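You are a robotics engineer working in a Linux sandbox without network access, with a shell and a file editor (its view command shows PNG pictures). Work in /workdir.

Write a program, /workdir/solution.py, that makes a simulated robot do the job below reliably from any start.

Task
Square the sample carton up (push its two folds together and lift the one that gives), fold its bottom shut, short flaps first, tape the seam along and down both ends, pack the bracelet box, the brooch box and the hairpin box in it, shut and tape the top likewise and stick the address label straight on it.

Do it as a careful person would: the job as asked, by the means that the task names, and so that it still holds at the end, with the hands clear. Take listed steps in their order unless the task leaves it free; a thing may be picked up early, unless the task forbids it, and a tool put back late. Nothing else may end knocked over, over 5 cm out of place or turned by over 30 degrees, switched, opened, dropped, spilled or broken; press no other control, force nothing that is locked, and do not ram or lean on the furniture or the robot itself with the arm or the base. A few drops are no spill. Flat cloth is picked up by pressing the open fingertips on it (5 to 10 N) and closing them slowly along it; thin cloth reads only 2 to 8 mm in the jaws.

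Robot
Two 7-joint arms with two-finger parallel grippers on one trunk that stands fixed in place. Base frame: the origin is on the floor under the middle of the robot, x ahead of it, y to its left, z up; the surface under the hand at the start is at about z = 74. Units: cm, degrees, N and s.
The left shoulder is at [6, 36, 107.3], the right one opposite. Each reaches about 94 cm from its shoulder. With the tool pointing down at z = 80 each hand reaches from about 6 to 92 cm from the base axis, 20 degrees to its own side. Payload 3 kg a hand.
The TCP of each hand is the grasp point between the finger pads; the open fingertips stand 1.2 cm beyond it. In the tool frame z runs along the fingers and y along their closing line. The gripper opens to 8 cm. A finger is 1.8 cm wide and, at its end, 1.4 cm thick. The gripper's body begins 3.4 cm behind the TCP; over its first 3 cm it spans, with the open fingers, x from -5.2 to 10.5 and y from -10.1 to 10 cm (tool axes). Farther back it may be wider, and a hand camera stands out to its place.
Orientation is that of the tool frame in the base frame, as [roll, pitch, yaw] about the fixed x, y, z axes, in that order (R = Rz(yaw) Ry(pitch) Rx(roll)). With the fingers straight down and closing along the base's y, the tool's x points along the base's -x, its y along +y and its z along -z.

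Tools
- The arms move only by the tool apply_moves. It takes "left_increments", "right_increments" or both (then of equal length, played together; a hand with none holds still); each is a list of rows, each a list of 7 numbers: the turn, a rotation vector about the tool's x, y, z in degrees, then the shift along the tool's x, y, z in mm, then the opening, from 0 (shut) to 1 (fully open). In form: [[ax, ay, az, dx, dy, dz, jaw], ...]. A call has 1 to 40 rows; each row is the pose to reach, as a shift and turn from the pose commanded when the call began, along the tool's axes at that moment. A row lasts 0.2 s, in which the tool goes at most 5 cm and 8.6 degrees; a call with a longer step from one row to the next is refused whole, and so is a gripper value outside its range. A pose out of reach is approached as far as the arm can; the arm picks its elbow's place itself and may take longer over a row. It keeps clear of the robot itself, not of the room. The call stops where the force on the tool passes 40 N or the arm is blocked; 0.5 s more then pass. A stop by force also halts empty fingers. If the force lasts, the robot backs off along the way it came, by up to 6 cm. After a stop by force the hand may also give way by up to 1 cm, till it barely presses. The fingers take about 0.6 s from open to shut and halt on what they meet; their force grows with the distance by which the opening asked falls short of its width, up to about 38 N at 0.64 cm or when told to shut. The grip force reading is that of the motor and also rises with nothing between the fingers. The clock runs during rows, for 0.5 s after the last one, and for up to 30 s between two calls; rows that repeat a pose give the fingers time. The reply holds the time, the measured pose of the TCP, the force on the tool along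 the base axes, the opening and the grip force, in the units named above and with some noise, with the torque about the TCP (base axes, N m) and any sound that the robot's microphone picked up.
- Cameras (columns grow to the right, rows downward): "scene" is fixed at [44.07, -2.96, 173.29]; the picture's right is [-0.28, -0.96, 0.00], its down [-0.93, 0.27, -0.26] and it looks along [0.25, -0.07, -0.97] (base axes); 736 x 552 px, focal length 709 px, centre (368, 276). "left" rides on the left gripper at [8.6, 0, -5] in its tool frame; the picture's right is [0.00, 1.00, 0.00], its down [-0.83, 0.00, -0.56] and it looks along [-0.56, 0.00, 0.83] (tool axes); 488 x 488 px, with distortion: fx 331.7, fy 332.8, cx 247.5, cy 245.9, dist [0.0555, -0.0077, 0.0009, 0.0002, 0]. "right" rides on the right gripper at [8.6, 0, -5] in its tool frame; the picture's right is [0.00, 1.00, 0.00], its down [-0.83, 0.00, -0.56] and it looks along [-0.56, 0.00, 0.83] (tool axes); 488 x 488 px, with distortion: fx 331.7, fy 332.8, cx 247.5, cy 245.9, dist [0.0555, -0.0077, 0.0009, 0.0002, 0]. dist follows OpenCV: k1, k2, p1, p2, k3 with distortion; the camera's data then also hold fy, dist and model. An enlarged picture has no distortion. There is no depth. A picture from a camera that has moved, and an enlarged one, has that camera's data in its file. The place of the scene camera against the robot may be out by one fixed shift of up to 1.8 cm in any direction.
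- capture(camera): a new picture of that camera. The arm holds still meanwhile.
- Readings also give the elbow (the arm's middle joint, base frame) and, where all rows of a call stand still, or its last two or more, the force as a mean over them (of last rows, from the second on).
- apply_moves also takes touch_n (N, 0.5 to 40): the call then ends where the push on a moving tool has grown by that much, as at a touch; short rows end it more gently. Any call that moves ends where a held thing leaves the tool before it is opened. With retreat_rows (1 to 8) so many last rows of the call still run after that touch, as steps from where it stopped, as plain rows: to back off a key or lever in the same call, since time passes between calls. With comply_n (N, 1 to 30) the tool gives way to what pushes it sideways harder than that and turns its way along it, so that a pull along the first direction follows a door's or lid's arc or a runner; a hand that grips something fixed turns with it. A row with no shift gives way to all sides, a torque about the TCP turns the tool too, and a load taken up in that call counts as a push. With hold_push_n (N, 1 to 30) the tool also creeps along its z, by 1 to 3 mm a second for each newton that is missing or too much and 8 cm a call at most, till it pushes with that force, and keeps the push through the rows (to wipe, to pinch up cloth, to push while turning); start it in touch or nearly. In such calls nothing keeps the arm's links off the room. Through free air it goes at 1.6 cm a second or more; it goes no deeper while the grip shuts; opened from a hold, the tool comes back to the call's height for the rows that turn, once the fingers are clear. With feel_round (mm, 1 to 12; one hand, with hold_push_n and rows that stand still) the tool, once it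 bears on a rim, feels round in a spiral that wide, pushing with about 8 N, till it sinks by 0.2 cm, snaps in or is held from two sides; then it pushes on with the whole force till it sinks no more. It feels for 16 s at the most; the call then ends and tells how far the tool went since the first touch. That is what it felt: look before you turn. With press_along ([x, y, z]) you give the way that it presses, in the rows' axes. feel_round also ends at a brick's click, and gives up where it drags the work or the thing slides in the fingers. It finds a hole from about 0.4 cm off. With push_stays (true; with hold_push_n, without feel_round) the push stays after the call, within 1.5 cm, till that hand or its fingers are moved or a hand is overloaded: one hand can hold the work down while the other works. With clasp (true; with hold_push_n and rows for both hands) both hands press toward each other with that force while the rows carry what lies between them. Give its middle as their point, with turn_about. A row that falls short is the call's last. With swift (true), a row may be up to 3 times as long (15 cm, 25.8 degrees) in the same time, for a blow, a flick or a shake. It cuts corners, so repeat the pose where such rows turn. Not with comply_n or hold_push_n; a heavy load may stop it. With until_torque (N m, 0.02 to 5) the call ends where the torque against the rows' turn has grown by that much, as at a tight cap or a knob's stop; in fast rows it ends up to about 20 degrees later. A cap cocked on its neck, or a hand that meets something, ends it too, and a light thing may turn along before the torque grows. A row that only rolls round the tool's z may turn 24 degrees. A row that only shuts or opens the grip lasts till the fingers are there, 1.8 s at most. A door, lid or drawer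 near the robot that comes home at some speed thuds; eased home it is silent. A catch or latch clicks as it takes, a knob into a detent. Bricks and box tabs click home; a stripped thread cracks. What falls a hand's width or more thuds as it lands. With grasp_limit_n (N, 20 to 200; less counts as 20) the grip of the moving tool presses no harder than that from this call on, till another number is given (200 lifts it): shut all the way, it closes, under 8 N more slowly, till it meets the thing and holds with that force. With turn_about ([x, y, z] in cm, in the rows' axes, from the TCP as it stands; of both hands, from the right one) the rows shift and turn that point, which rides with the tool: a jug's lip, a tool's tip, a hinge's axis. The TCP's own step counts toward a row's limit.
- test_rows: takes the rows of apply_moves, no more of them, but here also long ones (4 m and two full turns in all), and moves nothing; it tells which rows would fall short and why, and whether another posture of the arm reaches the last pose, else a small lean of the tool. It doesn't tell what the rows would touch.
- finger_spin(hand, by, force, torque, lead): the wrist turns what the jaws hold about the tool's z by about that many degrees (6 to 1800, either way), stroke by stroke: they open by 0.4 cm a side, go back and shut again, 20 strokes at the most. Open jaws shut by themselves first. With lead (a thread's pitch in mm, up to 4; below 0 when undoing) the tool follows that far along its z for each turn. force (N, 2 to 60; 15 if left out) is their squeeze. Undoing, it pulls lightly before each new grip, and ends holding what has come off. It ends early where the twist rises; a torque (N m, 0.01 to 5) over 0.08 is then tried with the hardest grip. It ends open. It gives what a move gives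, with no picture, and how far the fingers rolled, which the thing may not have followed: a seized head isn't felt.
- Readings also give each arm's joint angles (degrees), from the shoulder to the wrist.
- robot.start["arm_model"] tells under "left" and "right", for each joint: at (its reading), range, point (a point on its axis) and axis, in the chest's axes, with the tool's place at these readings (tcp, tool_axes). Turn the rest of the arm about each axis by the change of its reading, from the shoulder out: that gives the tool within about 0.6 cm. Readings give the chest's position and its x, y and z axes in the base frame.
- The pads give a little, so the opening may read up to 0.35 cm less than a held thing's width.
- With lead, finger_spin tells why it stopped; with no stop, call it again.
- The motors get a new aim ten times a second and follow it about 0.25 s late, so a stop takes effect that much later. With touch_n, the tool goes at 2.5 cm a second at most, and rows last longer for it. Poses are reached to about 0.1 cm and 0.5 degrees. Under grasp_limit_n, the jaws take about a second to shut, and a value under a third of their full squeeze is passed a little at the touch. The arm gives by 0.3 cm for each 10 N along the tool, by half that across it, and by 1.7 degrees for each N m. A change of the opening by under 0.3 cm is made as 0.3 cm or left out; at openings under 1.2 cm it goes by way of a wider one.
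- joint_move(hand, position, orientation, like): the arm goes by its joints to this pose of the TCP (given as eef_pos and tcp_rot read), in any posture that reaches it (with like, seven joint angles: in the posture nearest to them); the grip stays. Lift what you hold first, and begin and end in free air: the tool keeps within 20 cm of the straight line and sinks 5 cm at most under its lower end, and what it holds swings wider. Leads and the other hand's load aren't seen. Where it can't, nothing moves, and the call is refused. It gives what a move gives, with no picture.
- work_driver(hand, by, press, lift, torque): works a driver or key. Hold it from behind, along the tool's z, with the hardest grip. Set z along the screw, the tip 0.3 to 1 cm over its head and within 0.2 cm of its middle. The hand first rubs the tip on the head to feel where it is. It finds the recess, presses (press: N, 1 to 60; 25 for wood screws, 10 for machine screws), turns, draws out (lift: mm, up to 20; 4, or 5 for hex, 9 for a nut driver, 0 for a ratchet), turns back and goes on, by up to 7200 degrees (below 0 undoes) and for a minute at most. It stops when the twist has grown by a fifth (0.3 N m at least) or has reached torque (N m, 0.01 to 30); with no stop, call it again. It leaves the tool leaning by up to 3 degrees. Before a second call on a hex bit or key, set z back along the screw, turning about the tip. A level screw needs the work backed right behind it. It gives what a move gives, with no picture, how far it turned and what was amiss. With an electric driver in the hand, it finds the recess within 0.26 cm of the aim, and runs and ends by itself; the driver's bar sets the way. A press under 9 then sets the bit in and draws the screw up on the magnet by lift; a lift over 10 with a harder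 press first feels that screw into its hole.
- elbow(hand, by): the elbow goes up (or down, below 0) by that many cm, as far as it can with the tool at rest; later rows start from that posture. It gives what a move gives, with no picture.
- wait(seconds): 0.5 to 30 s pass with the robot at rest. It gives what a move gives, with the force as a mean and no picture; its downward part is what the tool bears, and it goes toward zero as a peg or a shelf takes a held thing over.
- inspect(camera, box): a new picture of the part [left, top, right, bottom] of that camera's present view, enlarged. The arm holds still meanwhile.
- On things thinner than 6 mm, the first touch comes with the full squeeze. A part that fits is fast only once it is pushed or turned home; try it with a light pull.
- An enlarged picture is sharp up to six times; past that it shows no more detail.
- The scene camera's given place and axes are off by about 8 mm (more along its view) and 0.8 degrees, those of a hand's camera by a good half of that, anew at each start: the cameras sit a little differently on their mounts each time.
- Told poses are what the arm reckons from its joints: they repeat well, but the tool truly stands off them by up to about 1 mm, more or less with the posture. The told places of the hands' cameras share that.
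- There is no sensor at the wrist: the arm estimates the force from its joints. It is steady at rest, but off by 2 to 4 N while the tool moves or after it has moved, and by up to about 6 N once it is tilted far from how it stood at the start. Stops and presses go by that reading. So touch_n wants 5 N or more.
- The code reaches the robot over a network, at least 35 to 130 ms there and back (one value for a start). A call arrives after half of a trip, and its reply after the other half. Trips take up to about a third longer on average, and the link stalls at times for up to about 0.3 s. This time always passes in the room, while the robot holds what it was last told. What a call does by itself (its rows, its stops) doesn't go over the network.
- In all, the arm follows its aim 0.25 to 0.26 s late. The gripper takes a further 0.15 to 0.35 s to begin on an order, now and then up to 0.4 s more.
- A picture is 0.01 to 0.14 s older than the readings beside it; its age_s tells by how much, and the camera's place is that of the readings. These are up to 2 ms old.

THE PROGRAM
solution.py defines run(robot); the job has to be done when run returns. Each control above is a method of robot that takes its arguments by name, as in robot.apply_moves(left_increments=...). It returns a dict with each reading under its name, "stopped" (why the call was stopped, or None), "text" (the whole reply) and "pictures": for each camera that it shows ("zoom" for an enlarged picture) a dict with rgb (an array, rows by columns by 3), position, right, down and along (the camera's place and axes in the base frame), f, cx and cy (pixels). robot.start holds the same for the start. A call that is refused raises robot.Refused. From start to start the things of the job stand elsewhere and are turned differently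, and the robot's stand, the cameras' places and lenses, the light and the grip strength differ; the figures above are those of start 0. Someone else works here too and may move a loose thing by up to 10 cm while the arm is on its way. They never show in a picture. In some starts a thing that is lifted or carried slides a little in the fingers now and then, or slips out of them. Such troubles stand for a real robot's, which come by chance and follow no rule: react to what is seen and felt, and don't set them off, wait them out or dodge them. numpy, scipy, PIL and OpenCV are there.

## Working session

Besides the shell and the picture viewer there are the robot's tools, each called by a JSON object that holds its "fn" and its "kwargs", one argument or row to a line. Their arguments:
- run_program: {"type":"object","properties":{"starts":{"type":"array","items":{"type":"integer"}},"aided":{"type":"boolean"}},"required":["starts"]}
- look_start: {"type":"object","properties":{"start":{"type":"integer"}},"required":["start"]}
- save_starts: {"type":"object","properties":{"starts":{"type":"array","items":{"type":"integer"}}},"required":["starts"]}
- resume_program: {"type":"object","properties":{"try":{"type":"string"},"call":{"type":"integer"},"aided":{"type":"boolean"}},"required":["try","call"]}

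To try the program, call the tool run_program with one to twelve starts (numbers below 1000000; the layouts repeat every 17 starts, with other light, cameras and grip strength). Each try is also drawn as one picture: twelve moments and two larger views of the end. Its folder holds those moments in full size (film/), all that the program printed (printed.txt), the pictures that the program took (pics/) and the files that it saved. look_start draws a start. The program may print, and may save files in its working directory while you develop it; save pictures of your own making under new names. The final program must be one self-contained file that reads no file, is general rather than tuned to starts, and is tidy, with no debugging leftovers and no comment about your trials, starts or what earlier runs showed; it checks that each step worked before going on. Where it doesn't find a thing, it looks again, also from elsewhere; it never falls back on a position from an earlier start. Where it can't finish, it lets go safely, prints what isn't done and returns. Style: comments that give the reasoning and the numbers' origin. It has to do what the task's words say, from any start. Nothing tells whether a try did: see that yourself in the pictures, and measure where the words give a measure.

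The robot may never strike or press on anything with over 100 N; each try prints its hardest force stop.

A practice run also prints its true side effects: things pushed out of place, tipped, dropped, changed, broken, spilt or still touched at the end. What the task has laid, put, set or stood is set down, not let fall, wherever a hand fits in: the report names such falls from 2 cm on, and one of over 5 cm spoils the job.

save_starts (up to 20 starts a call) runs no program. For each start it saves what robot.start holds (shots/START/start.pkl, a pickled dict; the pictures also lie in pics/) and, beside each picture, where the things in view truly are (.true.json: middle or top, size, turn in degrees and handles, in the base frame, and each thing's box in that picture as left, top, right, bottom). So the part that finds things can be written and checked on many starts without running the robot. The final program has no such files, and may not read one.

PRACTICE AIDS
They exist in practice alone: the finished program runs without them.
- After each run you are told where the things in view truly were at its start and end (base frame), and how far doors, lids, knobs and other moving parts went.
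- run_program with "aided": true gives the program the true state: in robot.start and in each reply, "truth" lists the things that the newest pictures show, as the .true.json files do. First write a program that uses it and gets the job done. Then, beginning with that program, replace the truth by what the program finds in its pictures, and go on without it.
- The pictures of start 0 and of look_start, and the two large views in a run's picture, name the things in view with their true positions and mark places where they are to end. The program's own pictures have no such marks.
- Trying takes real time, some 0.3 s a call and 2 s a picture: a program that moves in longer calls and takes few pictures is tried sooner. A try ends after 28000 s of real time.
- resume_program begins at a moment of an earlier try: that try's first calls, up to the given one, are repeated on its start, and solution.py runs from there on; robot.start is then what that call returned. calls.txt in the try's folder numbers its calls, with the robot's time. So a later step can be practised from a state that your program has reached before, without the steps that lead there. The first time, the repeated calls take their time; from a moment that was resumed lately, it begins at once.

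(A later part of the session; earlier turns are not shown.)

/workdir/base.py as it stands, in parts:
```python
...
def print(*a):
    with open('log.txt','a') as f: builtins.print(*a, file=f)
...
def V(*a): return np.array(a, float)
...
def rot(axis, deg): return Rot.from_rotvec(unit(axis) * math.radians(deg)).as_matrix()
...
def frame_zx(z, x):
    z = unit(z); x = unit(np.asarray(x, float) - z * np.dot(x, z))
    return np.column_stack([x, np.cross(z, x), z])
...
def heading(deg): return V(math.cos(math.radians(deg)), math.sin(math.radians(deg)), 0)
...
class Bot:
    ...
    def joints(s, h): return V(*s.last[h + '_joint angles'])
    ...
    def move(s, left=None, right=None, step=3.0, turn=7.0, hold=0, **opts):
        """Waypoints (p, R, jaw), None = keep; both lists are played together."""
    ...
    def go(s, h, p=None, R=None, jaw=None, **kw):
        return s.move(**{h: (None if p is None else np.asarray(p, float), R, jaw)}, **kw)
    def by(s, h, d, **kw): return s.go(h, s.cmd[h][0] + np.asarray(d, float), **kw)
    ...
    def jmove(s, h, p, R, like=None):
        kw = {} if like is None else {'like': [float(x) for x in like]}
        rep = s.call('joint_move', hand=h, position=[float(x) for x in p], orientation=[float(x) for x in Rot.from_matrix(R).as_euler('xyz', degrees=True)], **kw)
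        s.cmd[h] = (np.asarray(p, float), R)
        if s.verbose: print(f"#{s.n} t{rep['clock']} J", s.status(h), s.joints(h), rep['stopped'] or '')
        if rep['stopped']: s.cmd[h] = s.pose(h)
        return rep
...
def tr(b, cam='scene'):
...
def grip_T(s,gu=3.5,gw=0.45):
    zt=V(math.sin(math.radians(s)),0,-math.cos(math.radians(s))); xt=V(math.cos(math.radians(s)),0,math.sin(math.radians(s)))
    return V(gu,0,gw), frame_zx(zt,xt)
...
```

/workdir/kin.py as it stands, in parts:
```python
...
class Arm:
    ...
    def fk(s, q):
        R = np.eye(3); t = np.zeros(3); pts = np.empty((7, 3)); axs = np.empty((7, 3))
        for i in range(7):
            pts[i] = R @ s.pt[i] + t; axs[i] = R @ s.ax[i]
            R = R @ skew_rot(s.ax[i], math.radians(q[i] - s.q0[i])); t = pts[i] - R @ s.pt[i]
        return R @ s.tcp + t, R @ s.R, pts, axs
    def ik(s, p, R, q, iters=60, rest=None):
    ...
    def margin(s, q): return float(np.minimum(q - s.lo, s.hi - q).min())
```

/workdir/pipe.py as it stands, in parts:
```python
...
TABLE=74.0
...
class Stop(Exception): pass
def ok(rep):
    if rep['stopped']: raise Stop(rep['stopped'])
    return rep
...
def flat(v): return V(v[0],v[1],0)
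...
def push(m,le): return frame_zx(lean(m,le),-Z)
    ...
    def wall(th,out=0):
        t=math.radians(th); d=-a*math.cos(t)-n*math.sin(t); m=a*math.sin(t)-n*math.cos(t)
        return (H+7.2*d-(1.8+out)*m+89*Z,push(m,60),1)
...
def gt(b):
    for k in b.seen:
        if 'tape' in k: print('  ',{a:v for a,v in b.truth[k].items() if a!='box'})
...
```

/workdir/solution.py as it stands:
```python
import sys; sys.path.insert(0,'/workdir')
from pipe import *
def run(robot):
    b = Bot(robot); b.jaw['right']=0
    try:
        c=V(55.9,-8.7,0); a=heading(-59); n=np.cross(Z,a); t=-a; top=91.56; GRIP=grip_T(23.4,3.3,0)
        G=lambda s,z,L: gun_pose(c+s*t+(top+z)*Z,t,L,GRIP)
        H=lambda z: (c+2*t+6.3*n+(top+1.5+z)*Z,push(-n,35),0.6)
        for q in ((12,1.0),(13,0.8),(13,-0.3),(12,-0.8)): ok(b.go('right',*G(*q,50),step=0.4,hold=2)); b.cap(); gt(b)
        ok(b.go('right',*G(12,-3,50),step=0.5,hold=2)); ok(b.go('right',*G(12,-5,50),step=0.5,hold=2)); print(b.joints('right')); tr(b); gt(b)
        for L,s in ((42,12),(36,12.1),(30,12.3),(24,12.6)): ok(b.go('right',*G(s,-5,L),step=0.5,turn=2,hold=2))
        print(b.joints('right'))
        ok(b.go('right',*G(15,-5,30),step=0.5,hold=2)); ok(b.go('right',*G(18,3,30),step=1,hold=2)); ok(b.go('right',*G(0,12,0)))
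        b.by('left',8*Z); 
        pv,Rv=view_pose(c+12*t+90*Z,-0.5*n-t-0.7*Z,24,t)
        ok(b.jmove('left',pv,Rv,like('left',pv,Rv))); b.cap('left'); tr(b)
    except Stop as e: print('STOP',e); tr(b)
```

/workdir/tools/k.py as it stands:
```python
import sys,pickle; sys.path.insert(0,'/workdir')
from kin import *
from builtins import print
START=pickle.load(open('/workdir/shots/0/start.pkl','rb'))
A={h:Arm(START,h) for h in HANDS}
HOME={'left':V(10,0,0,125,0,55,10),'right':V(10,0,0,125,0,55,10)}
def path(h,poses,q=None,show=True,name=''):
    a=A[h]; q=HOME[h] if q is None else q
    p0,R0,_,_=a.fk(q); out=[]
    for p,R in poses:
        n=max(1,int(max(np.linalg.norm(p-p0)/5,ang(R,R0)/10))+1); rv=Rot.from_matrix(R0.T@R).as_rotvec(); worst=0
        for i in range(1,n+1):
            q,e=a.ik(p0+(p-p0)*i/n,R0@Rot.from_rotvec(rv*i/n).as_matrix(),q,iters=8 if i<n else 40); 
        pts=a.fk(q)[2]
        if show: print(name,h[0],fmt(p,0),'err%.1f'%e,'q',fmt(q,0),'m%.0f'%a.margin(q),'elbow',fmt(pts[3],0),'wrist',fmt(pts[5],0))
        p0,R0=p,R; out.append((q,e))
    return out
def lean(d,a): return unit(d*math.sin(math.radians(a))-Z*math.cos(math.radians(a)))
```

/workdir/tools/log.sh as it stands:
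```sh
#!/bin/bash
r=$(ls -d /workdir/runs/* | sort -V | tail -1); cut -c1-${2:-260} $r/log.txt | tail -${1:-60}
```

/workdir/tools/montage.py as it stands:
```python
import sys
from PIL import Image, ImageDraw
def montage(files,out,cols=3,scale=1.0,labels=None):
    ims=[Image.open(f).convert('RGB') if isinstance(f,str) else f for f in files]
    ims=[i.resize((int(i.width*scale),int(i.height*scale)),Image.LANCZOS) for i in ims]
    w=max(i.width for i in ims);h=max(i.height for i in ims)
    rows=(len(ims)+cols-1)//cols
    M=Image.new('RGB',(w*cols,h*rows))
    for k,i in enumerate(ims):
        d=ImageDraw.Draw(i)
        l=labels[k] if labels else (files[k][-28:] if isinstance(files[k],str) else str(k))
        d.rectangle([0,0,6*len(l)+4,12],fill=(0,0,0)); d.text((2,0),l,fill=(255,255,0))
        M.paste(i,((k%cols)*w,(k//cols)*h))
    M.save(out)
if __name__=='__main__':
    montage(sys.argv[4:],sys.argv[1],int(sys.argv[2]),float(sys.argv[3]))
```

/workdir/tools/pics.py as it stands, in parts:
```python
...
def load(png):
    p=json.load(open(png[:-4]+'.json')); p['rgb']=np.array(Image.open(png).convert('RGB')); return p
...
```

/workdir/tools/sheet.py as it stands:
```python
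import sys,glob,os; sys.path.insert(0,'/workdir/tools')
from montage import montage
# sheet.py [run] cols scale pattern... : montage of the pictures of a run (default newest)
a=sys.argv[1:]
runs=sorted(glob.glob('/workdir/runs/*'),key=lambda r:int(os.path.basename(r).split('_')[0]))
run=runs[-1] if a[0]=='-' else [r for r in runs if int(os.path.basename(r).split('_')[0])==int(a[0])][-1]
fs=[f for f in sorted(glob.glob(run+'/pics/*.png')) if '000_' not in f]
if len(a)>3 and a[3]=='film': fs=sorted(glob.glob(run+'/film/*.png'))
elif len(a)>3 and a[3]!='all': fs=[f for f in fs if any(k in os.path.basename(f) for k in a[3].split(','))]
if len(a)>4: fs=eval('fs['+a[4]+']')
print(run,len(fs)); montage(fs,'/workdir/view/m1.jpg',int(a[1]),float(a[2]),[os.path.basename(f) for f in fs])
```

View /workdir/view/m1.jpg

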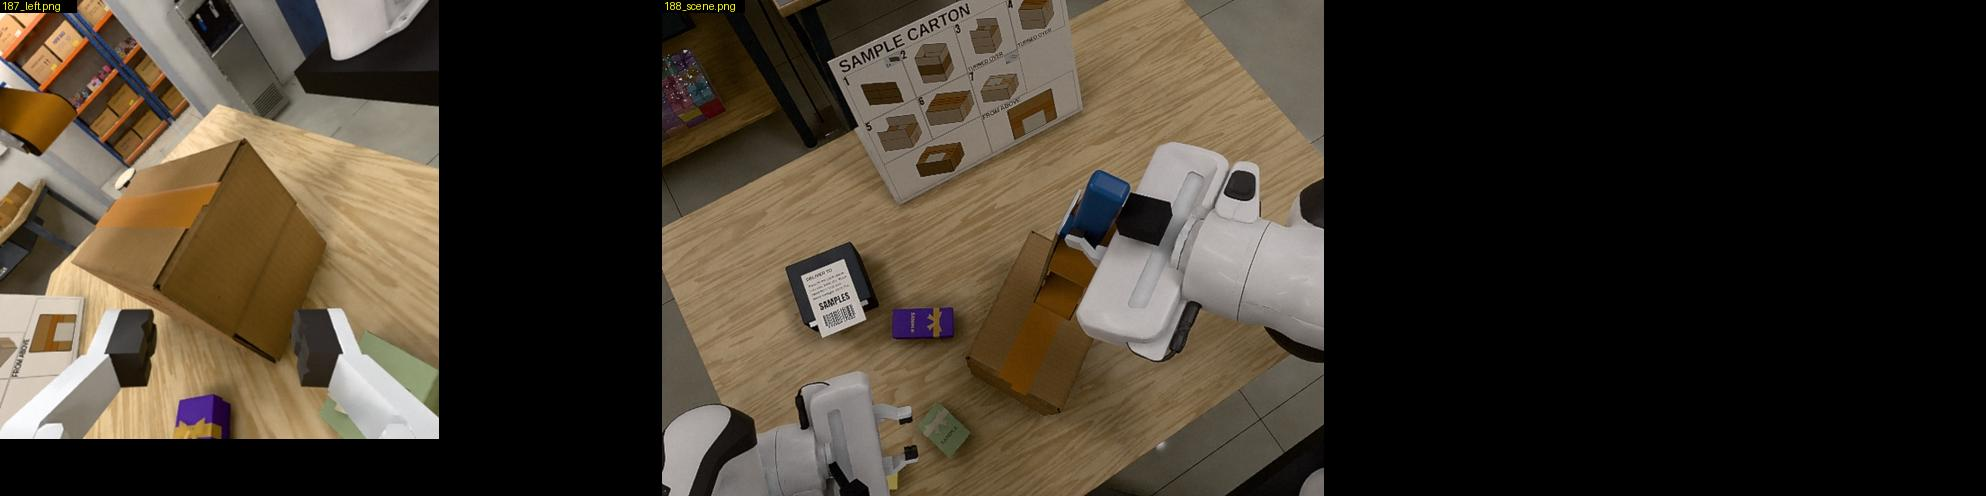

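```bash
cd /workdir; python3 - <<'E'
s=open('solution.py').read()
i=s.index("        for q in ((12,1.0)"); j=s.index("        ok(b.go('right',*G(15,-5,30)")
s=s[:i]+"""        for q in ((12,1.0),(12.7,0.5),(12.5,-0.6),(11.7,-0.9),(11.2,-0.9),(11.2,-2),(11.2,-3),(11.2,-4),(11.2,-5)): ok(b.go('right',*G(*q,50),step=0.4,hold=2))
        b.cap(); gt(b)
        for L,s in ((46,11.4),(42,11.5),(38,11.7),(34,11.9)): ok(b.go('right',*G(s,-5,L),step=0.5,turn=2,hold=2))
"""+s[j:]
open('solution.py','w').write(s)
E
```

```text
(no output)
```

{"fn": "resume_program", "kwargs": {
  "try": "044_start4",
  "call": 125,
  "aided": true
}}

```text
start 4: the program ran to its end; ended at 259 s after 21 calls; force stops 0; side effects: sample gun is still touched; picture: runs/046_start4/film.png
truly, at the start (base frame, cm): sample carton middle [66.5, -14.0, 74.2], turned -93.0 degrees; bracelet box middle [68.0, 6.8, 75.6], turned 150.0 degrees; sample carton inside top [62.3, -13.8, 81.8], turned -93.0 degrees; brooch box middle [51.8, 11.8, 75.8], turned -61.0 degrees; hairpin box middle [51.0, 26.4, 75.5], turned 151.0 degrees; address label middle [78.5, 17.6, 81.5], turned -98.0 degrees; sample carton back bottom flap middle [57.1, -28.5, 75.1], turned to 0.0 degrees (shut 90.0, open 0.0); sample carton front bottom flap middle [57.9, -13.5, 74.2], turned to 0.0 degrees (shut 90.0, open 0.0); sample carton left bottom flap middle [58.5, -10.1, 74.8], turned to 0.0 degrees (shut 90.0, open 0.0); sample carton back wall middle [65.7, -29.0, 75.1], turned to 178.0 degrees (shut 90.0, open 0.0); sample carton left wall middle [66.7, -10.5, 74.8], turned to 2.0 degrees (shut 90.0, open 0.0); sample carton back top flap middle [74.3, -29.5, 75.1], turned to 0.0 degrees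 (shut 90.0, open 0.0); label feeder middle [81.0, 17.2, 77.7], turned -98.0 degrees; sample carton front top flap middle [75.2, -14.5, 74.2], turned to 0.0 degrees (shut 90.0, open 0.0); sample carton left top flap middle [75.0, -11.0, 74.8], turned to 0.0 degrees (shut 90.0, open 0.0); blue tape gun middle [68.7, -51.2, 76.9], turned 13.0 degrees
truly, at the end (base frame, cm): sample carton middle [49.5, -13.0, 86.4], turned -58.0 degrees; bracelet box middle [68.0, 6.8, 75.6], turned 150.0 degrees; sample carton inside top [56.0, -8.9, 90.6], turned -58.0 degrees; brooch box middle [50.7, 12.5, 75.8], turned -73.0 degrees; hairpin box middle [51.0, 26.4, 75.5], turned 151.0 degrees; address label middle [78.5, 17.6, 81.5], turned -98.0 degrees; blue tape gun middle [58.2, -13.2, 117.2], turned 167.0 degrees; sample carton left wall middle [50.2, 0.3, 86.4], turned to 87.4 degrees (shut 90.0, open 0.0); sample carton left bottom flap middle [52.1, -3.0, 90.8], turned to 90.7 degrees (shut 90.0, open 0.0); sample carton left top flap middle [50.2, 0.4, 78.2], turned to -0.5 degrees (shut 90.0, open 0.0); sample carton back bottom flap middle [59.6, -7.4, 91.2], turned to 90.4 degrees (shut 90.0, open 0.0); sample carton back wall middle [62.8, -5.4, 86.4], turned to 92.6 degrees (shut 90.0, open 0.0); sample carton front bottom flap middle [52.7, -10.9, 91.2], turned to 90.3 degrees (shut 90.0, open 0.0); sample carton back top flap middle [62.7, -5.4, 77.8], turned to 2.0 degrees (shut 90.0, open 0.0); sample carton right bottom flap middle [60.2, -15.3, 90.6], turned to 93.1 degrees (shut 90.0, open 0.0); label feeder middle [81.0, 17.2, 77.7], turned -98.0 degrees
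truly, parts that move: sample carton back bottom flap turns from 90 (shut) to 0 (open) degrees: 0 at the start, 0 to 90.5 on the way, 90.4 at the end; sample carton front bottom flap turns from 90 (shut) to 0 (open) degrees: 0 at the start, 0 to 90.4 on the way, 90.3 at the end; sample carton left bottom flap turns from 90 (shut) to 0 (open) degrees: 0 at the start, 0 to 94.5 on the way, 90.7 at the end; sample carton back wall turns from 90 (shut) to 0 (open) degrees: 178 at the start, 92.6 to 178 on the way, 92.6 at the end; sample carton left wall turns from 90 (shut) to 0 (open) degrees: 2 at the start, 2 to 87.4 on the way, 87.4 at the end; sample carton back top flap turns from 90 (shut) to 0 (open) degrees: 0 at the start, 0 to 3 on the way, 2 at the end; sample carton front top flap turns from 90 (shut) to 0 (open) degrees: 0 at the start, 0 to 0 on the way, 0 at the end; sample carton left top flap turns from 90 (shut) to 0 (open) degrees: 0 at the start, -0.5 to 0 on the way, -0.5 at the end
```

```bash
cd /workdir; tools/log.sh 60 200; python3 tools/sheet.py - 3 0.9 left -1:
```

```text
#1 t228.5 R [43.0 12.9 107.8] e0.1/1 F[1 2 -4] w2.2/28  heard: rip
#2 t230.0 R [42.6 13.6 107.3] e0.1/1 F[-0 1 -5] w2.2/28 
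#3 t231.6 R [42.7 13.4 106.2] e0.1/1 F[-0 2 -3] w2.2/28 
#4 t233.1 R [43.0 12.7 105.9] e0.1/1 F[-2 5 -3] w2.2/28 
#5 t234.5 R [43.3 12.4 105.9] e0.2/1 F[-1 6 -4] w2.2/28 
#6 t236.0 R [43.3 12.4 104.8] e0.2/1 F[-1 4 -4] w2.2/27 
#7 t237.6 R [43.2 12.3 103.8] e0.2/1 F[-1 3 -3] w2.2/28 
#8 t239.1 R [43.3 12.4 102.8] e0.2/1 F[-1 5 -4] w2.2/28 
#9 t240.7 R [43.3 12.4 101.8] e0.2/1 F[-4 4 -3] w2.2/28 
   {'name': 'blue tape gun', 'centre': [45.8, 7.4, 98.9], 'size': [30.7, 12.5, 5.8], 'yaw': -60.0, 'tilt': 90, 'foot_top_z': [83.9, 114.0], 'handles': [[41.8, 14.3, 104.1]]}
#11 t242.3 R [43.8 11.5 102.6] e0.1/0 F[-1 3 -5] w2.2/28 
#12 t243.9 R [44.4 10.6 103.5] e0.1/0 F[-1 3 -4] w2.2/28  heard: snap
#13 t245.4 R [44.9 9.7 104.2] e0.1/0 F[0 2 -5] w2.2/28 
#14 t247.0 R [45.4 8.8 104.8] e0.0/0 F[-1 2 -4] w2.2/28 
#15 t248.8 R [44.5 10.4 105.3] e0.1/0 F[-0 0 -5] w2.2/28 
#16 t251.5 R [43.0 12.9 113.4] e0.0/0 F[-1 2 -5] w2.2/28 
#17 t254.3 R [57.6 -11.6 123.3] e0.2/0 F[0 2 -4] w2.2/28 
#18 t255.4 L [60.3 -3.7 100.6] e0.3/0 F[-0 0 -0] w4.8/0 
#19 t258.8 J L [51.8 16.1 95.4] e0.1/0 F[1 0 3] w4.8/0 [-20.8  25.4  21.9 123.7  64.2  88.3  -4.8] 
   T C[49.5, -13.0, 86.4] y-58.0 t90 in[56.0, -8.9, 90.6] -58.0 bb=90 bt=2 bw=93 fb=90 lb=91 lt=-0 lw=87 rb=93
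/workdir/runs/046_start4 1
```

View /workdir/view/m1.jpg

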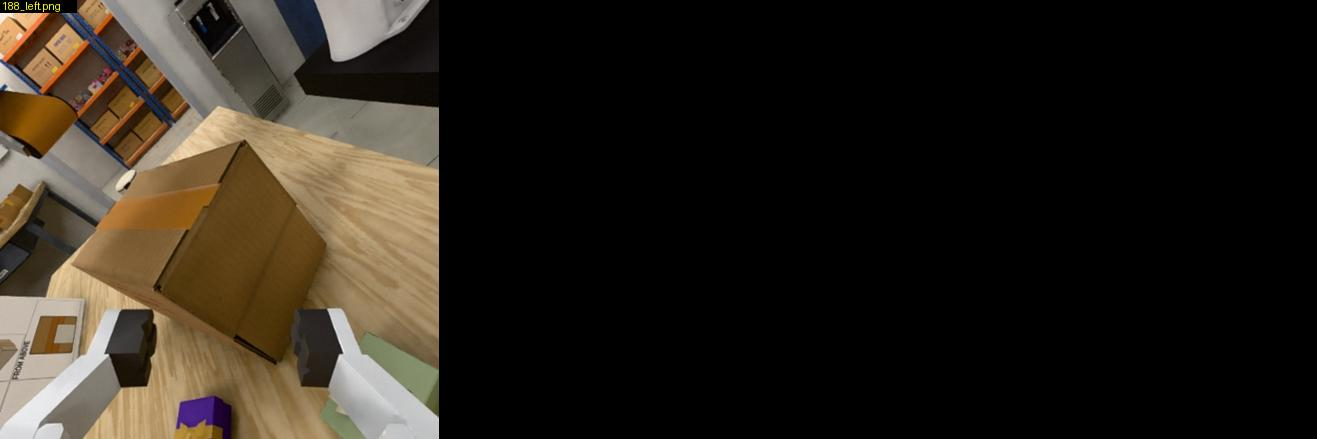

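```bash
cd /workdir; python3 - <<'E'
s=open('solution.py').read()
i=s.index("        for q in ((12,1.0)"); j=s.index("        ok(b.go('right',*G(15,-5,30)")
s=s[:i]+"""        for q in ((11.5,1.0,55),(12.3,0.6,62),(12.3,-0.2,66),(11.6,-0.9,66),(11.2,-2,66),(11.2,-3,66),(10.7,-4,66),(10.7,-5,66)): ok(b.go('right',*G(*q),step=0.4,turn=2,hold=2))
        b.cap(); gt(b); print(b.joints('right'))
        for L,s in ((54,11.4),(46,11.5),(38,11.7),(34,11.9)): ok(b.go('right',*G(s,-5,L),step=0.5,turn=2,hold=2))
"""+s[j:]
open('solution.py','w').write(s)
E
```

```text
(no output)
```

{"fn": "resume_program", "kwargs": {
  "try": "044_start4",
  "call": 125,
  "aided": true
}}

```text
start 4: the program ran to its end; ended at 262 s after 20 calls; force stops 0; side effects: sample gun is still touched; picture: runs/047_start4/film.png
truly, at the start (base frame, cm): sample carton middle [66.5, -14.0, 74.2], turned -93.0 degrees; bracelet box middle [68.0, 6.8, 75.6], turned 150.0 degrees; sample carton inside top [62.3, -13.8, 81.8], turned -93.0 degrees; brooch box middle [51.8, 11.8, 75.8], turned -61.0 degrees; hairpin box middle [51.0, 26.4, 75.5], turned 151.0 degrees; address label middle [78.5, 17.6, 81.5], turned -98.0 degrees; sample carton back bottom flap middle [57.1, -28.5, 75.1], turned to 0.0 degrees (shut 90.0, open 0.0); sample carton front bottom flap middle [57.9, -13.5, 74.2], turned to 0.0 degrees (shut 90.0, open 0.0); sample carton left bottom flap middle [58.5, -10.1, 74.8], turned to 0.0 degrees (shut 90.0, open 0.0); sample carton back wall middle [65.7, -29.0, 75.1], turned to 178.0 degrees (shut 90.0, open 0.0); sample carton left wall middle [66.7, -10.5, 74.8], turned to 2.0 degrees (shut 90.0, open 0.0); sample carton back top flap middle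 [74.3, -29.5, 75.1], turned to 0.0 degrees (shut 90.0, open 0.0); label feeder middle [81.0, 17.2, 77.7], turned -98.0 degrees; sample carton front top flap middle [75.2, -14.5, 74.2], turned to 0.0 degrees (shut 90.0, open 0.0); sample carton left top flap middle [75.0, -11.0, 74.8], turned to 0.0 degrees (shut 90.0, open 0.0); blue tape gun middle [68.7, -51.2, 76.9], turned 13.0 degrees
truly, at the end (base frame, cm): sample carton middle [50.4, -13.6, 86.4], turned -54.0 degrees; bracelet box middle [68.0, 6.8, 75.6], turned 150.0 degrees; sample carton inside top [56.6, -9.1, 90.6], turned -54.0 degrees; brooch box middle [50.7, 12.5, 75.8], turned -73.0 degrees; hairpin box middle [51.0, 26.4, 75.5], turned 151.0 degrees; address label middle [78.5, 17.6, 81.5], turned -98.0 degrees; blue tape gun middle [58.2, -13.1, 117.3], turned 171.0 degrees; sample carton left wall middle [50.2, -0.3, 86.4], turned to 87.4 degrees (shut 90.0, open 0.0); sample carton left bottom flap middle [52.3, -3.5, 90.7], turned to 91.4 degrees (shut 90.0, open 0.0); sample carton left top flap middle [50.2, -0.3, 78.2], turned to -0.5 degrees (shut 90.0, open 0.0); sample carton back bottom flap middle [60.1, -7.4, 91.2], turned to 90.4 degrees (shut 90.0, open 0.0); sample carton back wall middle [63.2, -5.1, 86.4], turned to 92.6 degrees (shut 90.0, open 0.0); sample carton front bottom flap middle [53.5, -11.4, 91.2], turned to 90.3 degrees (shut 90.0, open 0.0); sample carton back top flap middle [63.2, -5.1, 77.8], turned to 0.5 degrees (shut 90.0, open 0.0); sample carton right bottom flap middle [61.3, -15.2, 90.6], turned to 93.8 degrees (shut 90.0, open 0.0); label feeder middle [81.0, 17.2, 77.7], turned -98.0 degrees
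truly, parts that move: sample carton back bottom flap turns from 90 (shut) to 0 (open) degrees: 0 at the start, 0 to 90.5 on the way, 90.4 at the end; sample carton front bottom flap turns from 90 (shut) to 0 (open) degrees: 0 at the start, 0 to 90.4 on the way, 90.3 at the end; sample carton left bottom flap turns from 90 (shut) to 0 (open) degrees: 0 at the start, 0 to 94.5 on the way, 91.4 at the end; sample carton back wall turns from 90 (shut) to 0 (open) degrees: 178 at the start, 92.6 to 178 on the way, 92.6 at the end; sample carton left wall turns from 90 (shut) to 0 (open) degrees: 2 at the start, 2 to 87.4 on the way, 87.4 at the end; sample carton back top flap turns from 90 (shut) to 0 (open) degrees: 0 at the start, 0 to 3 on the way, 0.5 at the end; sample carton front top flap turns from 90 (shut) to 0 (open) degrees: 0 at the start, 0 to 0 on the way, 0 at the end; sample carton left top flap turns from 90 (shut) to 0 (open) degrees: 0 at the start, -0.5 to 0 on the way, -0.5 at the end
```

```bash
cd /workdir; tools/log.sh 60 200; python3 tools/sheet.py - 1 0.9 left -1:
```

```text
#1 t228.9 R [42.5 13.6 106.5] e0.1/1 F[0 1 -4] w2.2/28  heard: rip
#2 t231.6 R [41.3 15.6 104.4] e0.0/1 F[-1 1 -3] w2.2/28 
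#3 t233.8 R [40.9 16.4 102.4] e0.0/1 F[-0 2 -4] w2.2/28 
#4 t235.3 R [41.1 16.0 101.8] e0.3/1 F[-2 6 -4] w2.2/28  heard: rip
#5 t236.9 R [41.3 15.6 100.6] e0.3/1 F[-3 6 -3] w2.2/28  heard: rip
#6 t238.4 R [41.3 15.6 99.6] e0.3/1 F[-2 5 -2] w2.2/27 
#7 t240.0 R [41.5 15.2 98.7] e0.4/1 F[-3 6 -4] w2.3/28  heard: rip
#8 t241.5 R [41.6 15.2 97.6] e0.2/1 F[-3 5 -3] w2.3/28 
   {'name': 'blue tape gun', 'centre': [44.4, 9.7, 96.4], 'size': [30.7, 12.5, 5.8], 'yaw': -60.0, 'tilt': 90, 'foot_top_z': [83.8, 109.0], 'handles': [[39.8, 17.5, 99.2]]}
[   8.2   36.    64.1  129.2 -127.2   87.5   68.7]
#10 t244.2 R [42.7 13.3 100.9] e0.1/0 F[-1 2 -4] w2.3/28 
#11 t246.3 R [43.7 11.6 102.7] e0.1/0 F[-0 3 -5] w2.3/28 
#12 t248.5 R [44.9 9.7 104.2] e0.1/0 F[-1 2 -5] w2.2/28 
#13 t250.1 R [45.4 8.8 104.8] e0.0/0 F[-1 2 -4] w2.2/28 
#14 t251.8 R [44.5 10.3 105.4] e0.0/0 F[-0 1 -5] w2.2/28 
#15 t254.6 R [42.9 12.9 113.4] e0.0/0 F[-1 1 -6] w2.2/28  heard: snap
#16 t257.3 R [57.6 -11.5 123.3] e0.2/0 F[0 1 -5] w2.2/27 
#17 t258.5 L [60.3 -3.8 100.5] e0.4/0 F[2 1 -1] w4.8/0 
#18 t261.8 J L [51.8 16.1 95.5] e0.0/0 F[1 0 4] w4.8/0 [-20.8  25.1  21.9 124.   64.5  88.1  -5.1] 
   T C[50.4, -13.6, 86.4] y-54.0 t90 in[56.6, -9.1, 90.6] -54.0 bb=90 bt=0 bw=93 fb=90 lb=91 lt=-0 lw=87 rb=94
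/workdir/runs/047_start4 1
```

View /workdir/view/m1.jpg

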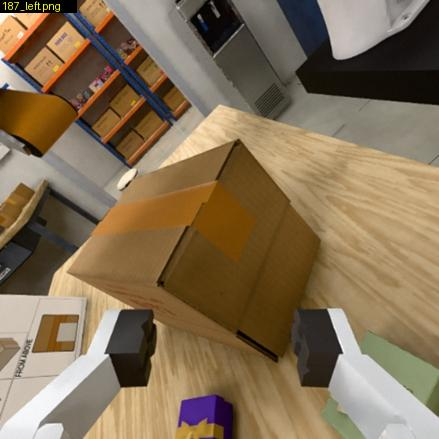

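```bash
cd /workdir
python3 - <<'E'
import pickle,numpy as np
for i in range(17):
    s=pickle.load(open(f'shots/{i}/start.pkl','rb')); print(i,s['chest position'],s['left_eef_pos'],s['right_eef_pos'],s['left_tcp_rot'],end=' | ' if i%2==0 else '\n')
E
cat >> tools/k.py <<'E'
def posture(h,p,R,n=1):
    """elbow-up postures with the wrist well bent, best first"""
    a=A[h]; s=1 if h=='left' else -1; out=[]
    az=math.degrees(math.atan2(p[1]-36*s,p[0]-6))
    for q5 in (-120,0,120):
        for q7 in (-150,-45,60):
            for sw in (0,35):
                q0=V(-s*az-sw,20+sw/2,sw*1.3,115,q5,60,q7)
                q,e=a.ik(p,R,q0,iters=50)
                if e<0.2:
                    el=a.fk(q)[2][3]
                    out.append((min(a.margin(q),q[5],45)+0.1*(el[2]-130),q,el))
    out.sort(key=lambda t:-t[0]); return out[:n]
E
cat > /tmp/a.py <<'E'
import sys; sys.path.insert(0,'/workdir/tools'); sys.path.insert(0,'/workdir')
from k import *
from builtins import print
def tool(c,a,m,roll,tilt,z):
    # m: pressing direction, roll about a, tilt: down-tilt about world horizontal
    R=rot(a,roll)@frame_zx(m,Z); R=rot(np.cross(Z,m),tilt)@R
    return c-12.5*m+z*Z,R
for sg in (1,-1):
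  for mid,hm in ((V(56,-8,0),-60),(V(56,-5,0),-80)):
    c=V(56,-8,0); print('dir',sg,mid,hm)
    for h,s in (('left',1),('right',-1)):
        P=[]
        for cc,hd,roll,tilt,z in ((c,-60,0,28,83),(c,-60,0,20,92),(mid,hm,30,0,96),(mid,hm,90,0,96),(mid,hm,150,0,96),(c,-60,180,30,92),(c,-60,180,45,82.5)):
            a=heading(hd); P.append(tool(cc,a,s*a,sg*roll,tilt,z))
        best=None
        for sc,q,el in posture(h,*P[0],n=6):
            o=path(h,P,q,show=False); m=min(min(A[h].margin(q)-100*e,q[5]) for q,e in o)
            if best is None or m>best[0]: best=(m,o)
        print(h,'m%.0f'%best[0],*[fmt(best[1][i][0],0) for i in (0,3,6)])
E
python3 /tmp/a.py
```

```text
0 [-0.01, 0.0, 107.3] [66.29, 18.77, 99.88] [54.63, -29.95, 101.22] [180.0, 0.0, -180.0] | 1 [0.02, 0.02, 107.3] [52.96, 12.42, 98.13] [54.69, -35.54, 99.47] [180.0, 0.0, 179.9]
2 [0.0, 0.01, 107.31] [64.59, 14.53, 103.85] [47.33, -30.0, 102.41] [-180.0, -0.1, 180.0] | 3 [0.01, 0.01, 107.31] [64.28, 3.39, 97.84] [48.58, -41.17, 98.92] [-180.0, 0.0, -180.0]
4 [-0.0, -0.02, 107.31] [48.69, 18.88, 97.99] [53.85, -21.5, 106.48] [-180.0, 0.0, 179.9] | 5 [-0.01, -0.02, 107.28] [64.62, 19.12, 105.9] [54.63, -21.33, 99.04] [-180.0, 0.0, 180.0]
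6 [0.01, -0.01, 107.31] [40.76, 5.0, 106.2] [52.65, -44.15, 106.78] [180.0, 0.0, -180.0] | 7 [0.01, -0.01, 107.31] [41.07, 59.12, 98.13] [47.13, -30.75, 97.59] [180.0, 0.0, 180.0]
8 [-0.01, 0.02, 107.29] [48.51, -0.03, 100.79] [43.85, -38.73, 102.61] [180.0, 0.0, -180.0] | 9 [0.0, 0.0, 107.3] [65.01, 21.5, 103.88] [62.7, -28.98, 98.61] [179.9, 0.0, 179.9]
10 [0.01, -0.0, 107.3] [58.07, 12.23, 98.69] [43.4, -28.81, 99.36] [180.0, 0.0, 180.0] | 11 [0.01, 0.01, 107.32] [60.81, 18.45, 103.02] [47.31, -31.16, 107.23] [179.9, 0.0, 180.0]
12 [0.0, -0.0, 107.3] [49.51, 17.06, 99.76] [56.21, -38.77, 105.95] [180.0, 0.0, 180.0] | 13 [0.01, -0.0, 107.32] [59.93, 11.68, 102.91] [49.38, -28.13, 108.26] [-180.0, 0.0, 180.0]
14 [0.0, 0.01, 107.31] [65.37, 18.76, 101.12] [45.79, -29.15, 104.84] [-180.0, 0.0, -180.0] | 15 [0.0, -0.01, 107.3] [62.46, 26.02, 98.78] [58.29, -24.26, 108.34] [180.0, 0.0, 180.0]
16 [-0.0, 0.01, 107.29] [47.98, 7.46, 97.56] [45.09, -36.64, 100.87] [-180.0, 0.0, -180.0] | dir 1 [56. -8.  0.] -60
left m20 [16 24 16 136 144 41 8] [13 10 13 148 144 70 -79] [37 23 1 130 134 22 -152]
right m53 [9 46 -8 94 56 88 32] [-8 46 5 89 63 111 -48] [1 39 6 103 41 66 -140]
dir 1 [56. -5.  0.] -80
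left m20 [28 23 4 136 144 43 12] [17 18 -5 137 111 82 -65] [45 23 -8 130 133 24 -149]
right m53 [7 46 -6 94 55 87 33] [-5 30 3 116 79 96 -57] [7 39 -1 102 44 68 -142]
dir -1 [56. -8.  0.] -60
left m-1110 [28 23 4 136 144 43 12] [-12 13 38 147 142 67 97] [-22 44 51 120 164 5 119]
right m-3007 [11 47 -12 93 58 90 32] [25 54 -39 87 87 132 119] [57 69 -68 99 89 107 119]
dir -1 [56. -5.  0.] -80
left m-1632 [-11 31 41 134 145 33 -5] [-48 36 63 135 96 54 109] [-22 44 51 120 164 5 119]
right m-3007 [11 47 -12 93 58 90 32] [15 31 -19 116 85 105 119] [57 69 -68 99 89 107 119]
```

```bash
cd /workdir; tail -1 runs/047*/calls.txt; cat >> pipe.py <<'E'
def gun_back(b,g,slant=23.4):
    G=rot(Z,g['yaw']); H=V(*g['centre'][:2],76.6)-G@V(9.3,1.7,0)
    grip=grip_T(slant,3.3,0); p,R=H+G@grip[0],G@grip[1]
    ok(b.jmove('right',p+22*Z,R,like=[-60,30,40,125,-40,10,-185]))
    ok(b.go('right',p+1.5*Z)); b.go('right',p-1*Z,touch_n=5,step=0.4)
    b.grip('right',0.6,hold=3); ok(b.by('right',20*Z))
def flip(b,c,a,to,z0=83.0,sq=0.35):
    def tool(m,cc,roll,e,out=0):
        R=rot(np.cross(Z,m),e)@frame_zx(m,Z); k=0.9*np.sign(e)
        p=-(11.36-sq+out)*m+k*Z-R@V(k,0,1.2); T=rot(a,roll)
        return (cc+T@p,T@R,1)
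    both=lambda *q: dict(left=tool(a,*q),right=tool(-a,*q))
    s=both(c+(z0+6)*Z,0,26,5)
    ok(b.jmove('right',*s['right'][:2],like=[9,46,-8,94,56,88,32])); ok(b.jmove('left',*s['left'][:2],like=[16,24,16,136,144,41,8]))
    ok(b.move(**both(c+z0*Z,0,26,2.5))); tr(b)
    ok(b.move(**both(c+z0*Z,0,26,0),step=0.5,hold=2)); tr(b,None)
    z1=TABLE+91.56-z0
    for q in ((c+(z0+4)*Z,0,20),(to+94*Z,0,0),(to+94*Z,60,0),(to+94*Z,120,0),(to+94*Z,180,0),(to+(z1+3)*Z,180,-40)):
        ok(b.move(**both(*q),step=2,turn=6)); tr(b); print(b.joints('left'),b.joints('right'))
    ok(b.move(**both(to+(z1-0.1)*Z,180,-40),step=0.7,hold=2)); tr(b,None)
    ok(b.move(**both(to+(z1-0.1)*Z,180,-40,3),step=0.7)); tr(b,None)
    ok(b.move(**both(to+(z1+15)*Z,180,-40,3))); tr(b)
E
cat > solution.py <<'E'
import sys; sys.path.insert(0,'/workdir')
from pipe import *
def run(robot):
    b = Bot(robot); b.jaw['right']=0
    def where():
        tr(b); a=heading(b.truth['sample carton']['yaw']); return flat(b.truth['inside']['top']),a,np.cross(Z,a)
    try:
        c,a,n=where()
        b.by('left',8*Z)
        gun_back(b,dict(centre=[68.7,-51.2],yaw=13))
        flip(b,c,a,V(56,-10,0))
    except Stop as e: print('STOP',e); tr(b)
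E
```

```text
145 261.9 s capture
```

{"fn": "resume_program", "kwargs": {
  "try": "047_start4",
  "call": 145,
  "aided": true
}}

```text
start 4: the program ran to its end; ended at 308 s after 28 calls; force stops 0; side effects: none; picture: runs/048_start4/film.png
truly, at the start (base frame, cm): sample carton middle [66.5, -14.0, 74.2], turned -93.0 degrees; bracelet box middle [68.0, 6.8, 75.6], turned 150.0 degrees; sample carton inside top [62.3, -13.8, 81.8], turned -93.0 degrees; brooch box middle [51.8, 11.8, 75.8], turned -61.0 degrees; hairpin box middle [51.0, 26.4, 75.5], turned 151.0 degrees; address label middle [78.5, 17.6, 81.5], turned -98.0 degrees; sample carton back bottom flap middle [57.1, -28.5, 75.1], turned to 0.0 degrees (shut 90.0, open 0.0); sample carton front bottom flap middle [57.9, -13.5, 74.2], turned to 0.0 degrees (shut 90.0, open 0.0); sample carton left bottom flap middle [58.5, -10.1, 74.8], turned to 0.0 degrees (shut 90.0, open 0.0); sample carton back wall middle [65.7, -29.0, 75.1], turned to 178.0 degrees (shut 90.0, open 0.0); sample carton left wall middle [66.7, -10.5, 74.8], turned to 2.0 degrees (shut 90.0, open 0.0); sample carton back top flap middle [74.3, -29.5, 75.1], turned to 0.0 degrees (shut 90.0, open 0.0); label feeder middle [81.0, 17.2, 77.7], turned -98.0 degrees; sample carton front top flap middle [75.2, -14.5, 74.2], turned to 0.0 degrees (shut 90.0, open 0.0); sample carton left top flap middle [75.0, -11.0, 74.8], turned to 0.0 degrees (shut 90.0, open 0.0); blue tape gun middle [68.7, -51.2, 76.9], turned 13.0 degrees
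truly, at the end (base frame, cm): sample carton middle [61.6, -6.0, 79.0], turned -57.0 degrees; bracelet box middle [68.0, 6.8, 75.6], turned 150.0 degrees; sample carton inside top [55.2, -10.2, 74.8], turned -57.0 degrees; brooch box middle [50.7, 12.5, 75.8], turned -73.0 degrees; hairpin box middle [51.0, 26.4, 75.5], turned 151.0 degrees; address label middle [78.5, 17.6, 81.5], turned -98.0 degrees; sample carton left top flap middle [49.3, -1.2, 87.2], turned to 1.4 degrees (shut 90.0, open 0.0); sample carton right top flap middle [61.5, -19.8, 87.2], turned to 1.5 degrees (shut 90.0, open 0.0); sample carton left wall middle [49.2, -1.2, 79.0], turned to 87.4 degrees (shut 90.0, open 0.0); sample carton right wall middle [61.5, -19.9, 79.0], turned to 87.4 degrees (shut 90.0, open 0.0); sample carton front top flap middle [61.6, -6.1, 87.6], turned to 1.0 degrees (shut 90.0, open 0.0); sample carton back top flap middle [49.2, -15.0, 87.6], turned to 1.1 degrees (shut 90.0, open 0.0); sample carton right bottom flap middle [59.3, -16.8, 74.7], turned to 91.3 degrees (shut 90.0, open 0.0); sample carton left bottom flap middle [51.5, -4.3, 74.6], turned to 90.0 degrees (shut 90.0, open 0.0); sample carton back wall middle [49.2, -15.0, 79.0], turned to 92.6 degrees (shut 90.0, open 0.0); sample carton front bottom flap middle [58.4, -8.1, 74.2], turned to 90.3 degrees (shut 90.0, open 0.0)
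truly, parts that move: sample carton back bottom flap turns from 90 (shut) to 0 (open) degrees: 0 at the start, 0 to 90.5 on the way, 90.3 at the end; sample carton front bottom flap turns from 90 (shut) to 0 (open) degrees: 0 at the start, 0 to 90.4 on the way, 90.3 at the end; sample carton left bottom flap turns from 90 (shut) to 0 (open) degrees: 0 at the start, 0 to 94.5 on the way, 90 at the end; sample carton back wall turns from 90 (shut) to 0 (open) degrees: 178 at the start, 92.6 to 178 on the way, 92.6 at the end; sample carton left wall turns from 90 (shut) to 0 (open) degrees: 2 at the start, 2 to 87.4 on the way, 87.4 at the end; sample carton back top flap turns from 90 (shut) to 0 (open) degrees: 0 at the start, 0 to 3 on the way, 1.1 at the end; sample carton front top flap turns from 90 (shut) to 0 (open) degrees: 0 at the start, 0 to 1.3 on the way, 1 at the end; sample carton left top flap turns from 90 (shut) to 0 (open) degrees: 0 at the start, -0.5 to 4.6 on the way, 1.4 at the end
```

```bash
cd /workdir; tools/log.sh 60 220; python3 tools/sheet.py - 4 0.5 scene 1:
```

```text
   T C[50.4, -13.6, 86.4] y-54.0 t90 in[56.6, -9.1, 90.6] -54.0 bb=90 bt=0 bw=93 fb=90 lb=91 lt=-0 lw=87 rb=94
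#2 t263.2 L [51.8 16.1 103.4] e0.1/0 F[-0 0 2] w4.8/0 
#3 t270.0 J R [63.2 -54.1 98.6] e0.1/0 F[1 2 -3] w2.2/28 [ -89.5   24.3   70.4  128.3  -21.3   25.1 -199.9] 
#4 t272.0 R [63.3 -54.2 78.1] e0.0/0 F[0 2 -4] w2.2/28 
#5 t273.8 R [63.2 -54.1 76.6] e1.0/1 F[-1 1 -2] w2.2/28 row 6 (right hand): the force on the tool changed by as much as was asked; the 
#6 t276.0 R [63.3 -54.2 76.6] e0.1/1 F[-0 1 0] w4.8/0 
#7 t277.9 R [63.4 -54.2 96.6] e0.2/1 F[-0 1 -0] w4.8/0 
#8 t284.2 J R [66.9 -23.2 89.6] e0.0/0 F[2 -2 -2] w4.8/0 [-8.7 51.3  8.5 75.6 40.4 98.7 42.1] 
#9 t286.9 J L [46.4 5.1 89.6] e0.0/0 F[-3 1 3] w4.8/0 [ -0.5   9.1  33.5 146.6 152.5  38.5   7.9] 
#10 t288.1 L [47.8 3.0 83.6] e0.0/0 F[-2 0 4] w8.0/0 R [65.4 -21.2 83.7] e0.1/0 F[2 -2 -0] w8.0/0 
   T C[51.8, -15.3, 86.4] y-51.0 t90 in[57.8, -10.5, 90.6] -51.0 bb=90 bt=1 bw=93 fb=90 lb=91 lt=-0 lw=87 rb=92 rw=87
#12 t290.1 L [49.1 1.2 83.5] e0.3/0 F[-6 7 5] w8.0/0 R [64.2 -19.5 83.7] e0.4/0 F[6 -6 -2] w8.0/0 
   T C[50.5, -13.6, 86.4] y-51.0 t90 in[56.6, -8.8, 90.6] -51.0 bb=90 bt=1 bw=93 fb=90 lb=90 lt=-0 lw=87 rb=92 rw=87
#13 t291.1 L [49.2 1.2 87.3] e0.4/0 F[-6 5 4] w8.0/0 R [64.1 -19.5 87.5] e0.4/0 F[7 -8 -3] w8.0/0 
   T C[50.5, -13.6, 86.4] y-52.0 t90 in[56.5, -8.8, 90.6] -52.0 bb=90 bt=1 bw=93 fb=90 lb=90 lt=-0 lw=87 rb=92 rw=87
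[  4.4  19.9  28.8 139.7 155.2  45.1   0.8] [-8.3 51.2 10.9 82.1 43.8 96.3 40.4]
#15 t292.5 L [48.7 0.1 93.8] e0.4/0 F[-7 8 4] w8.0/0 R [63.4 -20.2 94.0] e0.4/0 F[9 -8 -4] w8.0/0 
   T C[50.0, -14.4, 92.4] y-52.0 t90 in[56.0, -9.6, 96.6] -52.0 bb=90 bt=1 bw=93 fb=90 lb=90 lt=-0 lw=87 rb=91 rw=87
[  1.9  15.6  30.2 147.  155.5  69.    0.9] [-14.9  54.5  15.9  78.1  52.2 112.2  45.5]
#17 t295.1 L [48.7 0.1 93.8] e0.4/0 F[-6 6 4] w8.0/0 R [63.4 -20.2 94.0] e0.4/0 F[7 -7 -4] w8.0/0 
   T in[54.1, -11.0, 95.4] -53.0 bb=90 bt=1 bw=93 fb=90 lb=90 lt=-0 lw=87 rb=91 rt=0 rw=87
[  8.8  14.8  23.6 147.2 156.4  70.2 -57.6] [-20.5  56.4  24.   78.4  47.2 109.3 -12.1]
#19 t297.9 L [48.7 0.1 93.9] e0.3/0 F[-6 8 4] w8.0/0 R [63.4 -20.2 93.9] e0.4/0 F[8 -10 -3] w8.0/0 
   T C[60.1, -7.1, 88.2] y-55.0 t30 in[53.9, -11.2, 92.8] -55.0 bb=90 bt=1 bw=93 fb=90 ft=1 lt=-0 lw=87 rt=0 rw=87
[  15.3   14.    17.6  147.4  157.2   70.7 -116.7] [-26.6  59.2  33.1  78.9  41.2 105.9 -69.3]
#21 t300.5 L [48.7 0.2 93.9] e0.4/0 F[-6 7 5] w8.0/0 R [63.4 -20.2 94.0] e0.4/0 F[6 -8 -4] w8.0/0 
   T C[62.1, -5.6, 95.3] y-57.0 t89 in[55.7, -9.9, 91.2] -57.0 bb=90 bw=93 fb=90 ft=1 lb=90 lt=-0 lw=87 rb=91 rt=0 rw=87
[  21.2   13.6   11.9  147.5  157.4   71.1 -175.3] [ -32.1   62.5   41.6   79.7   35.1  102.4 -125.8]
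#23 t302.5 L [48.6 0.2 86.5] e0.1/0 F[-4 3 4] w8.0/0 R [63.4 -20.2 86.5] e0.1/0 F[4 -3 1] w8.0/0 
   T C[61.6, -6.0, 79.0] y-57.0 t90 in[55.2, -10.2, 74.8] -57.0 bb=90 bt=1 bw=93 fb=90 ft=1 lb=90 lt=5 lw=87 rb=91 rt=4 rw=87
[  26.5   19.    13.4  129.7  152.5   18.7 -166.7] [ -25.1   45.7   34.4   96.3   19.2   72.2 -130. ]
#25 t304.5 L [48.5 0.3 83.5] e0.2/0 F[-5 4 9] w8.0/0 R [63.5 -20.4 83.6] e0.3/0 F[6 -5 0] w8.0/0 
   T C[61.6, -6.0, 79.0] y-57.0 t90 in[55.2, -10.2, 74.8] -57.0 bb=90 bt=1 bw=93 fb=90 ft=1 lb=90 lt=1 lw=87 rb=91 rt=2 rw=87
#26 t306.1 L [46.9 2.6 83.4] e0.1/0 F[-0 0 3] w8.0/0 R [65.1 -22.6 83.5] e0.1/0 F[1 -1 -1] w8.0/0 
   T C[61.6, -6.0, 79.0] y-57.0 t90 in[55.2, -10.2, 74.8] -57.0 bb=90 bt=1 bw=93 fb=90 ft=1 lb=90 lt=1 lw=87 rb=91 rt=2 rw=87
#27 t307.9 L [46.9 2.6 98.5] e0.0/0 F[-1 1 2] w8.0/0 R [65.2 -22.5 98.5] e0.1/0 F[1 -0 -2] w8.0/0 
   T C[61.6, -6.0, 79.0] y-57.0 t90 in[55.2, -10.2, 74.8] -57.0 bb=90 bt=1 bw=93 fb=90 ft=1 lb=90 lt=1 lw=87 rb=91 rt=2 rw=87
/workdir/runs/048_start4 9
```

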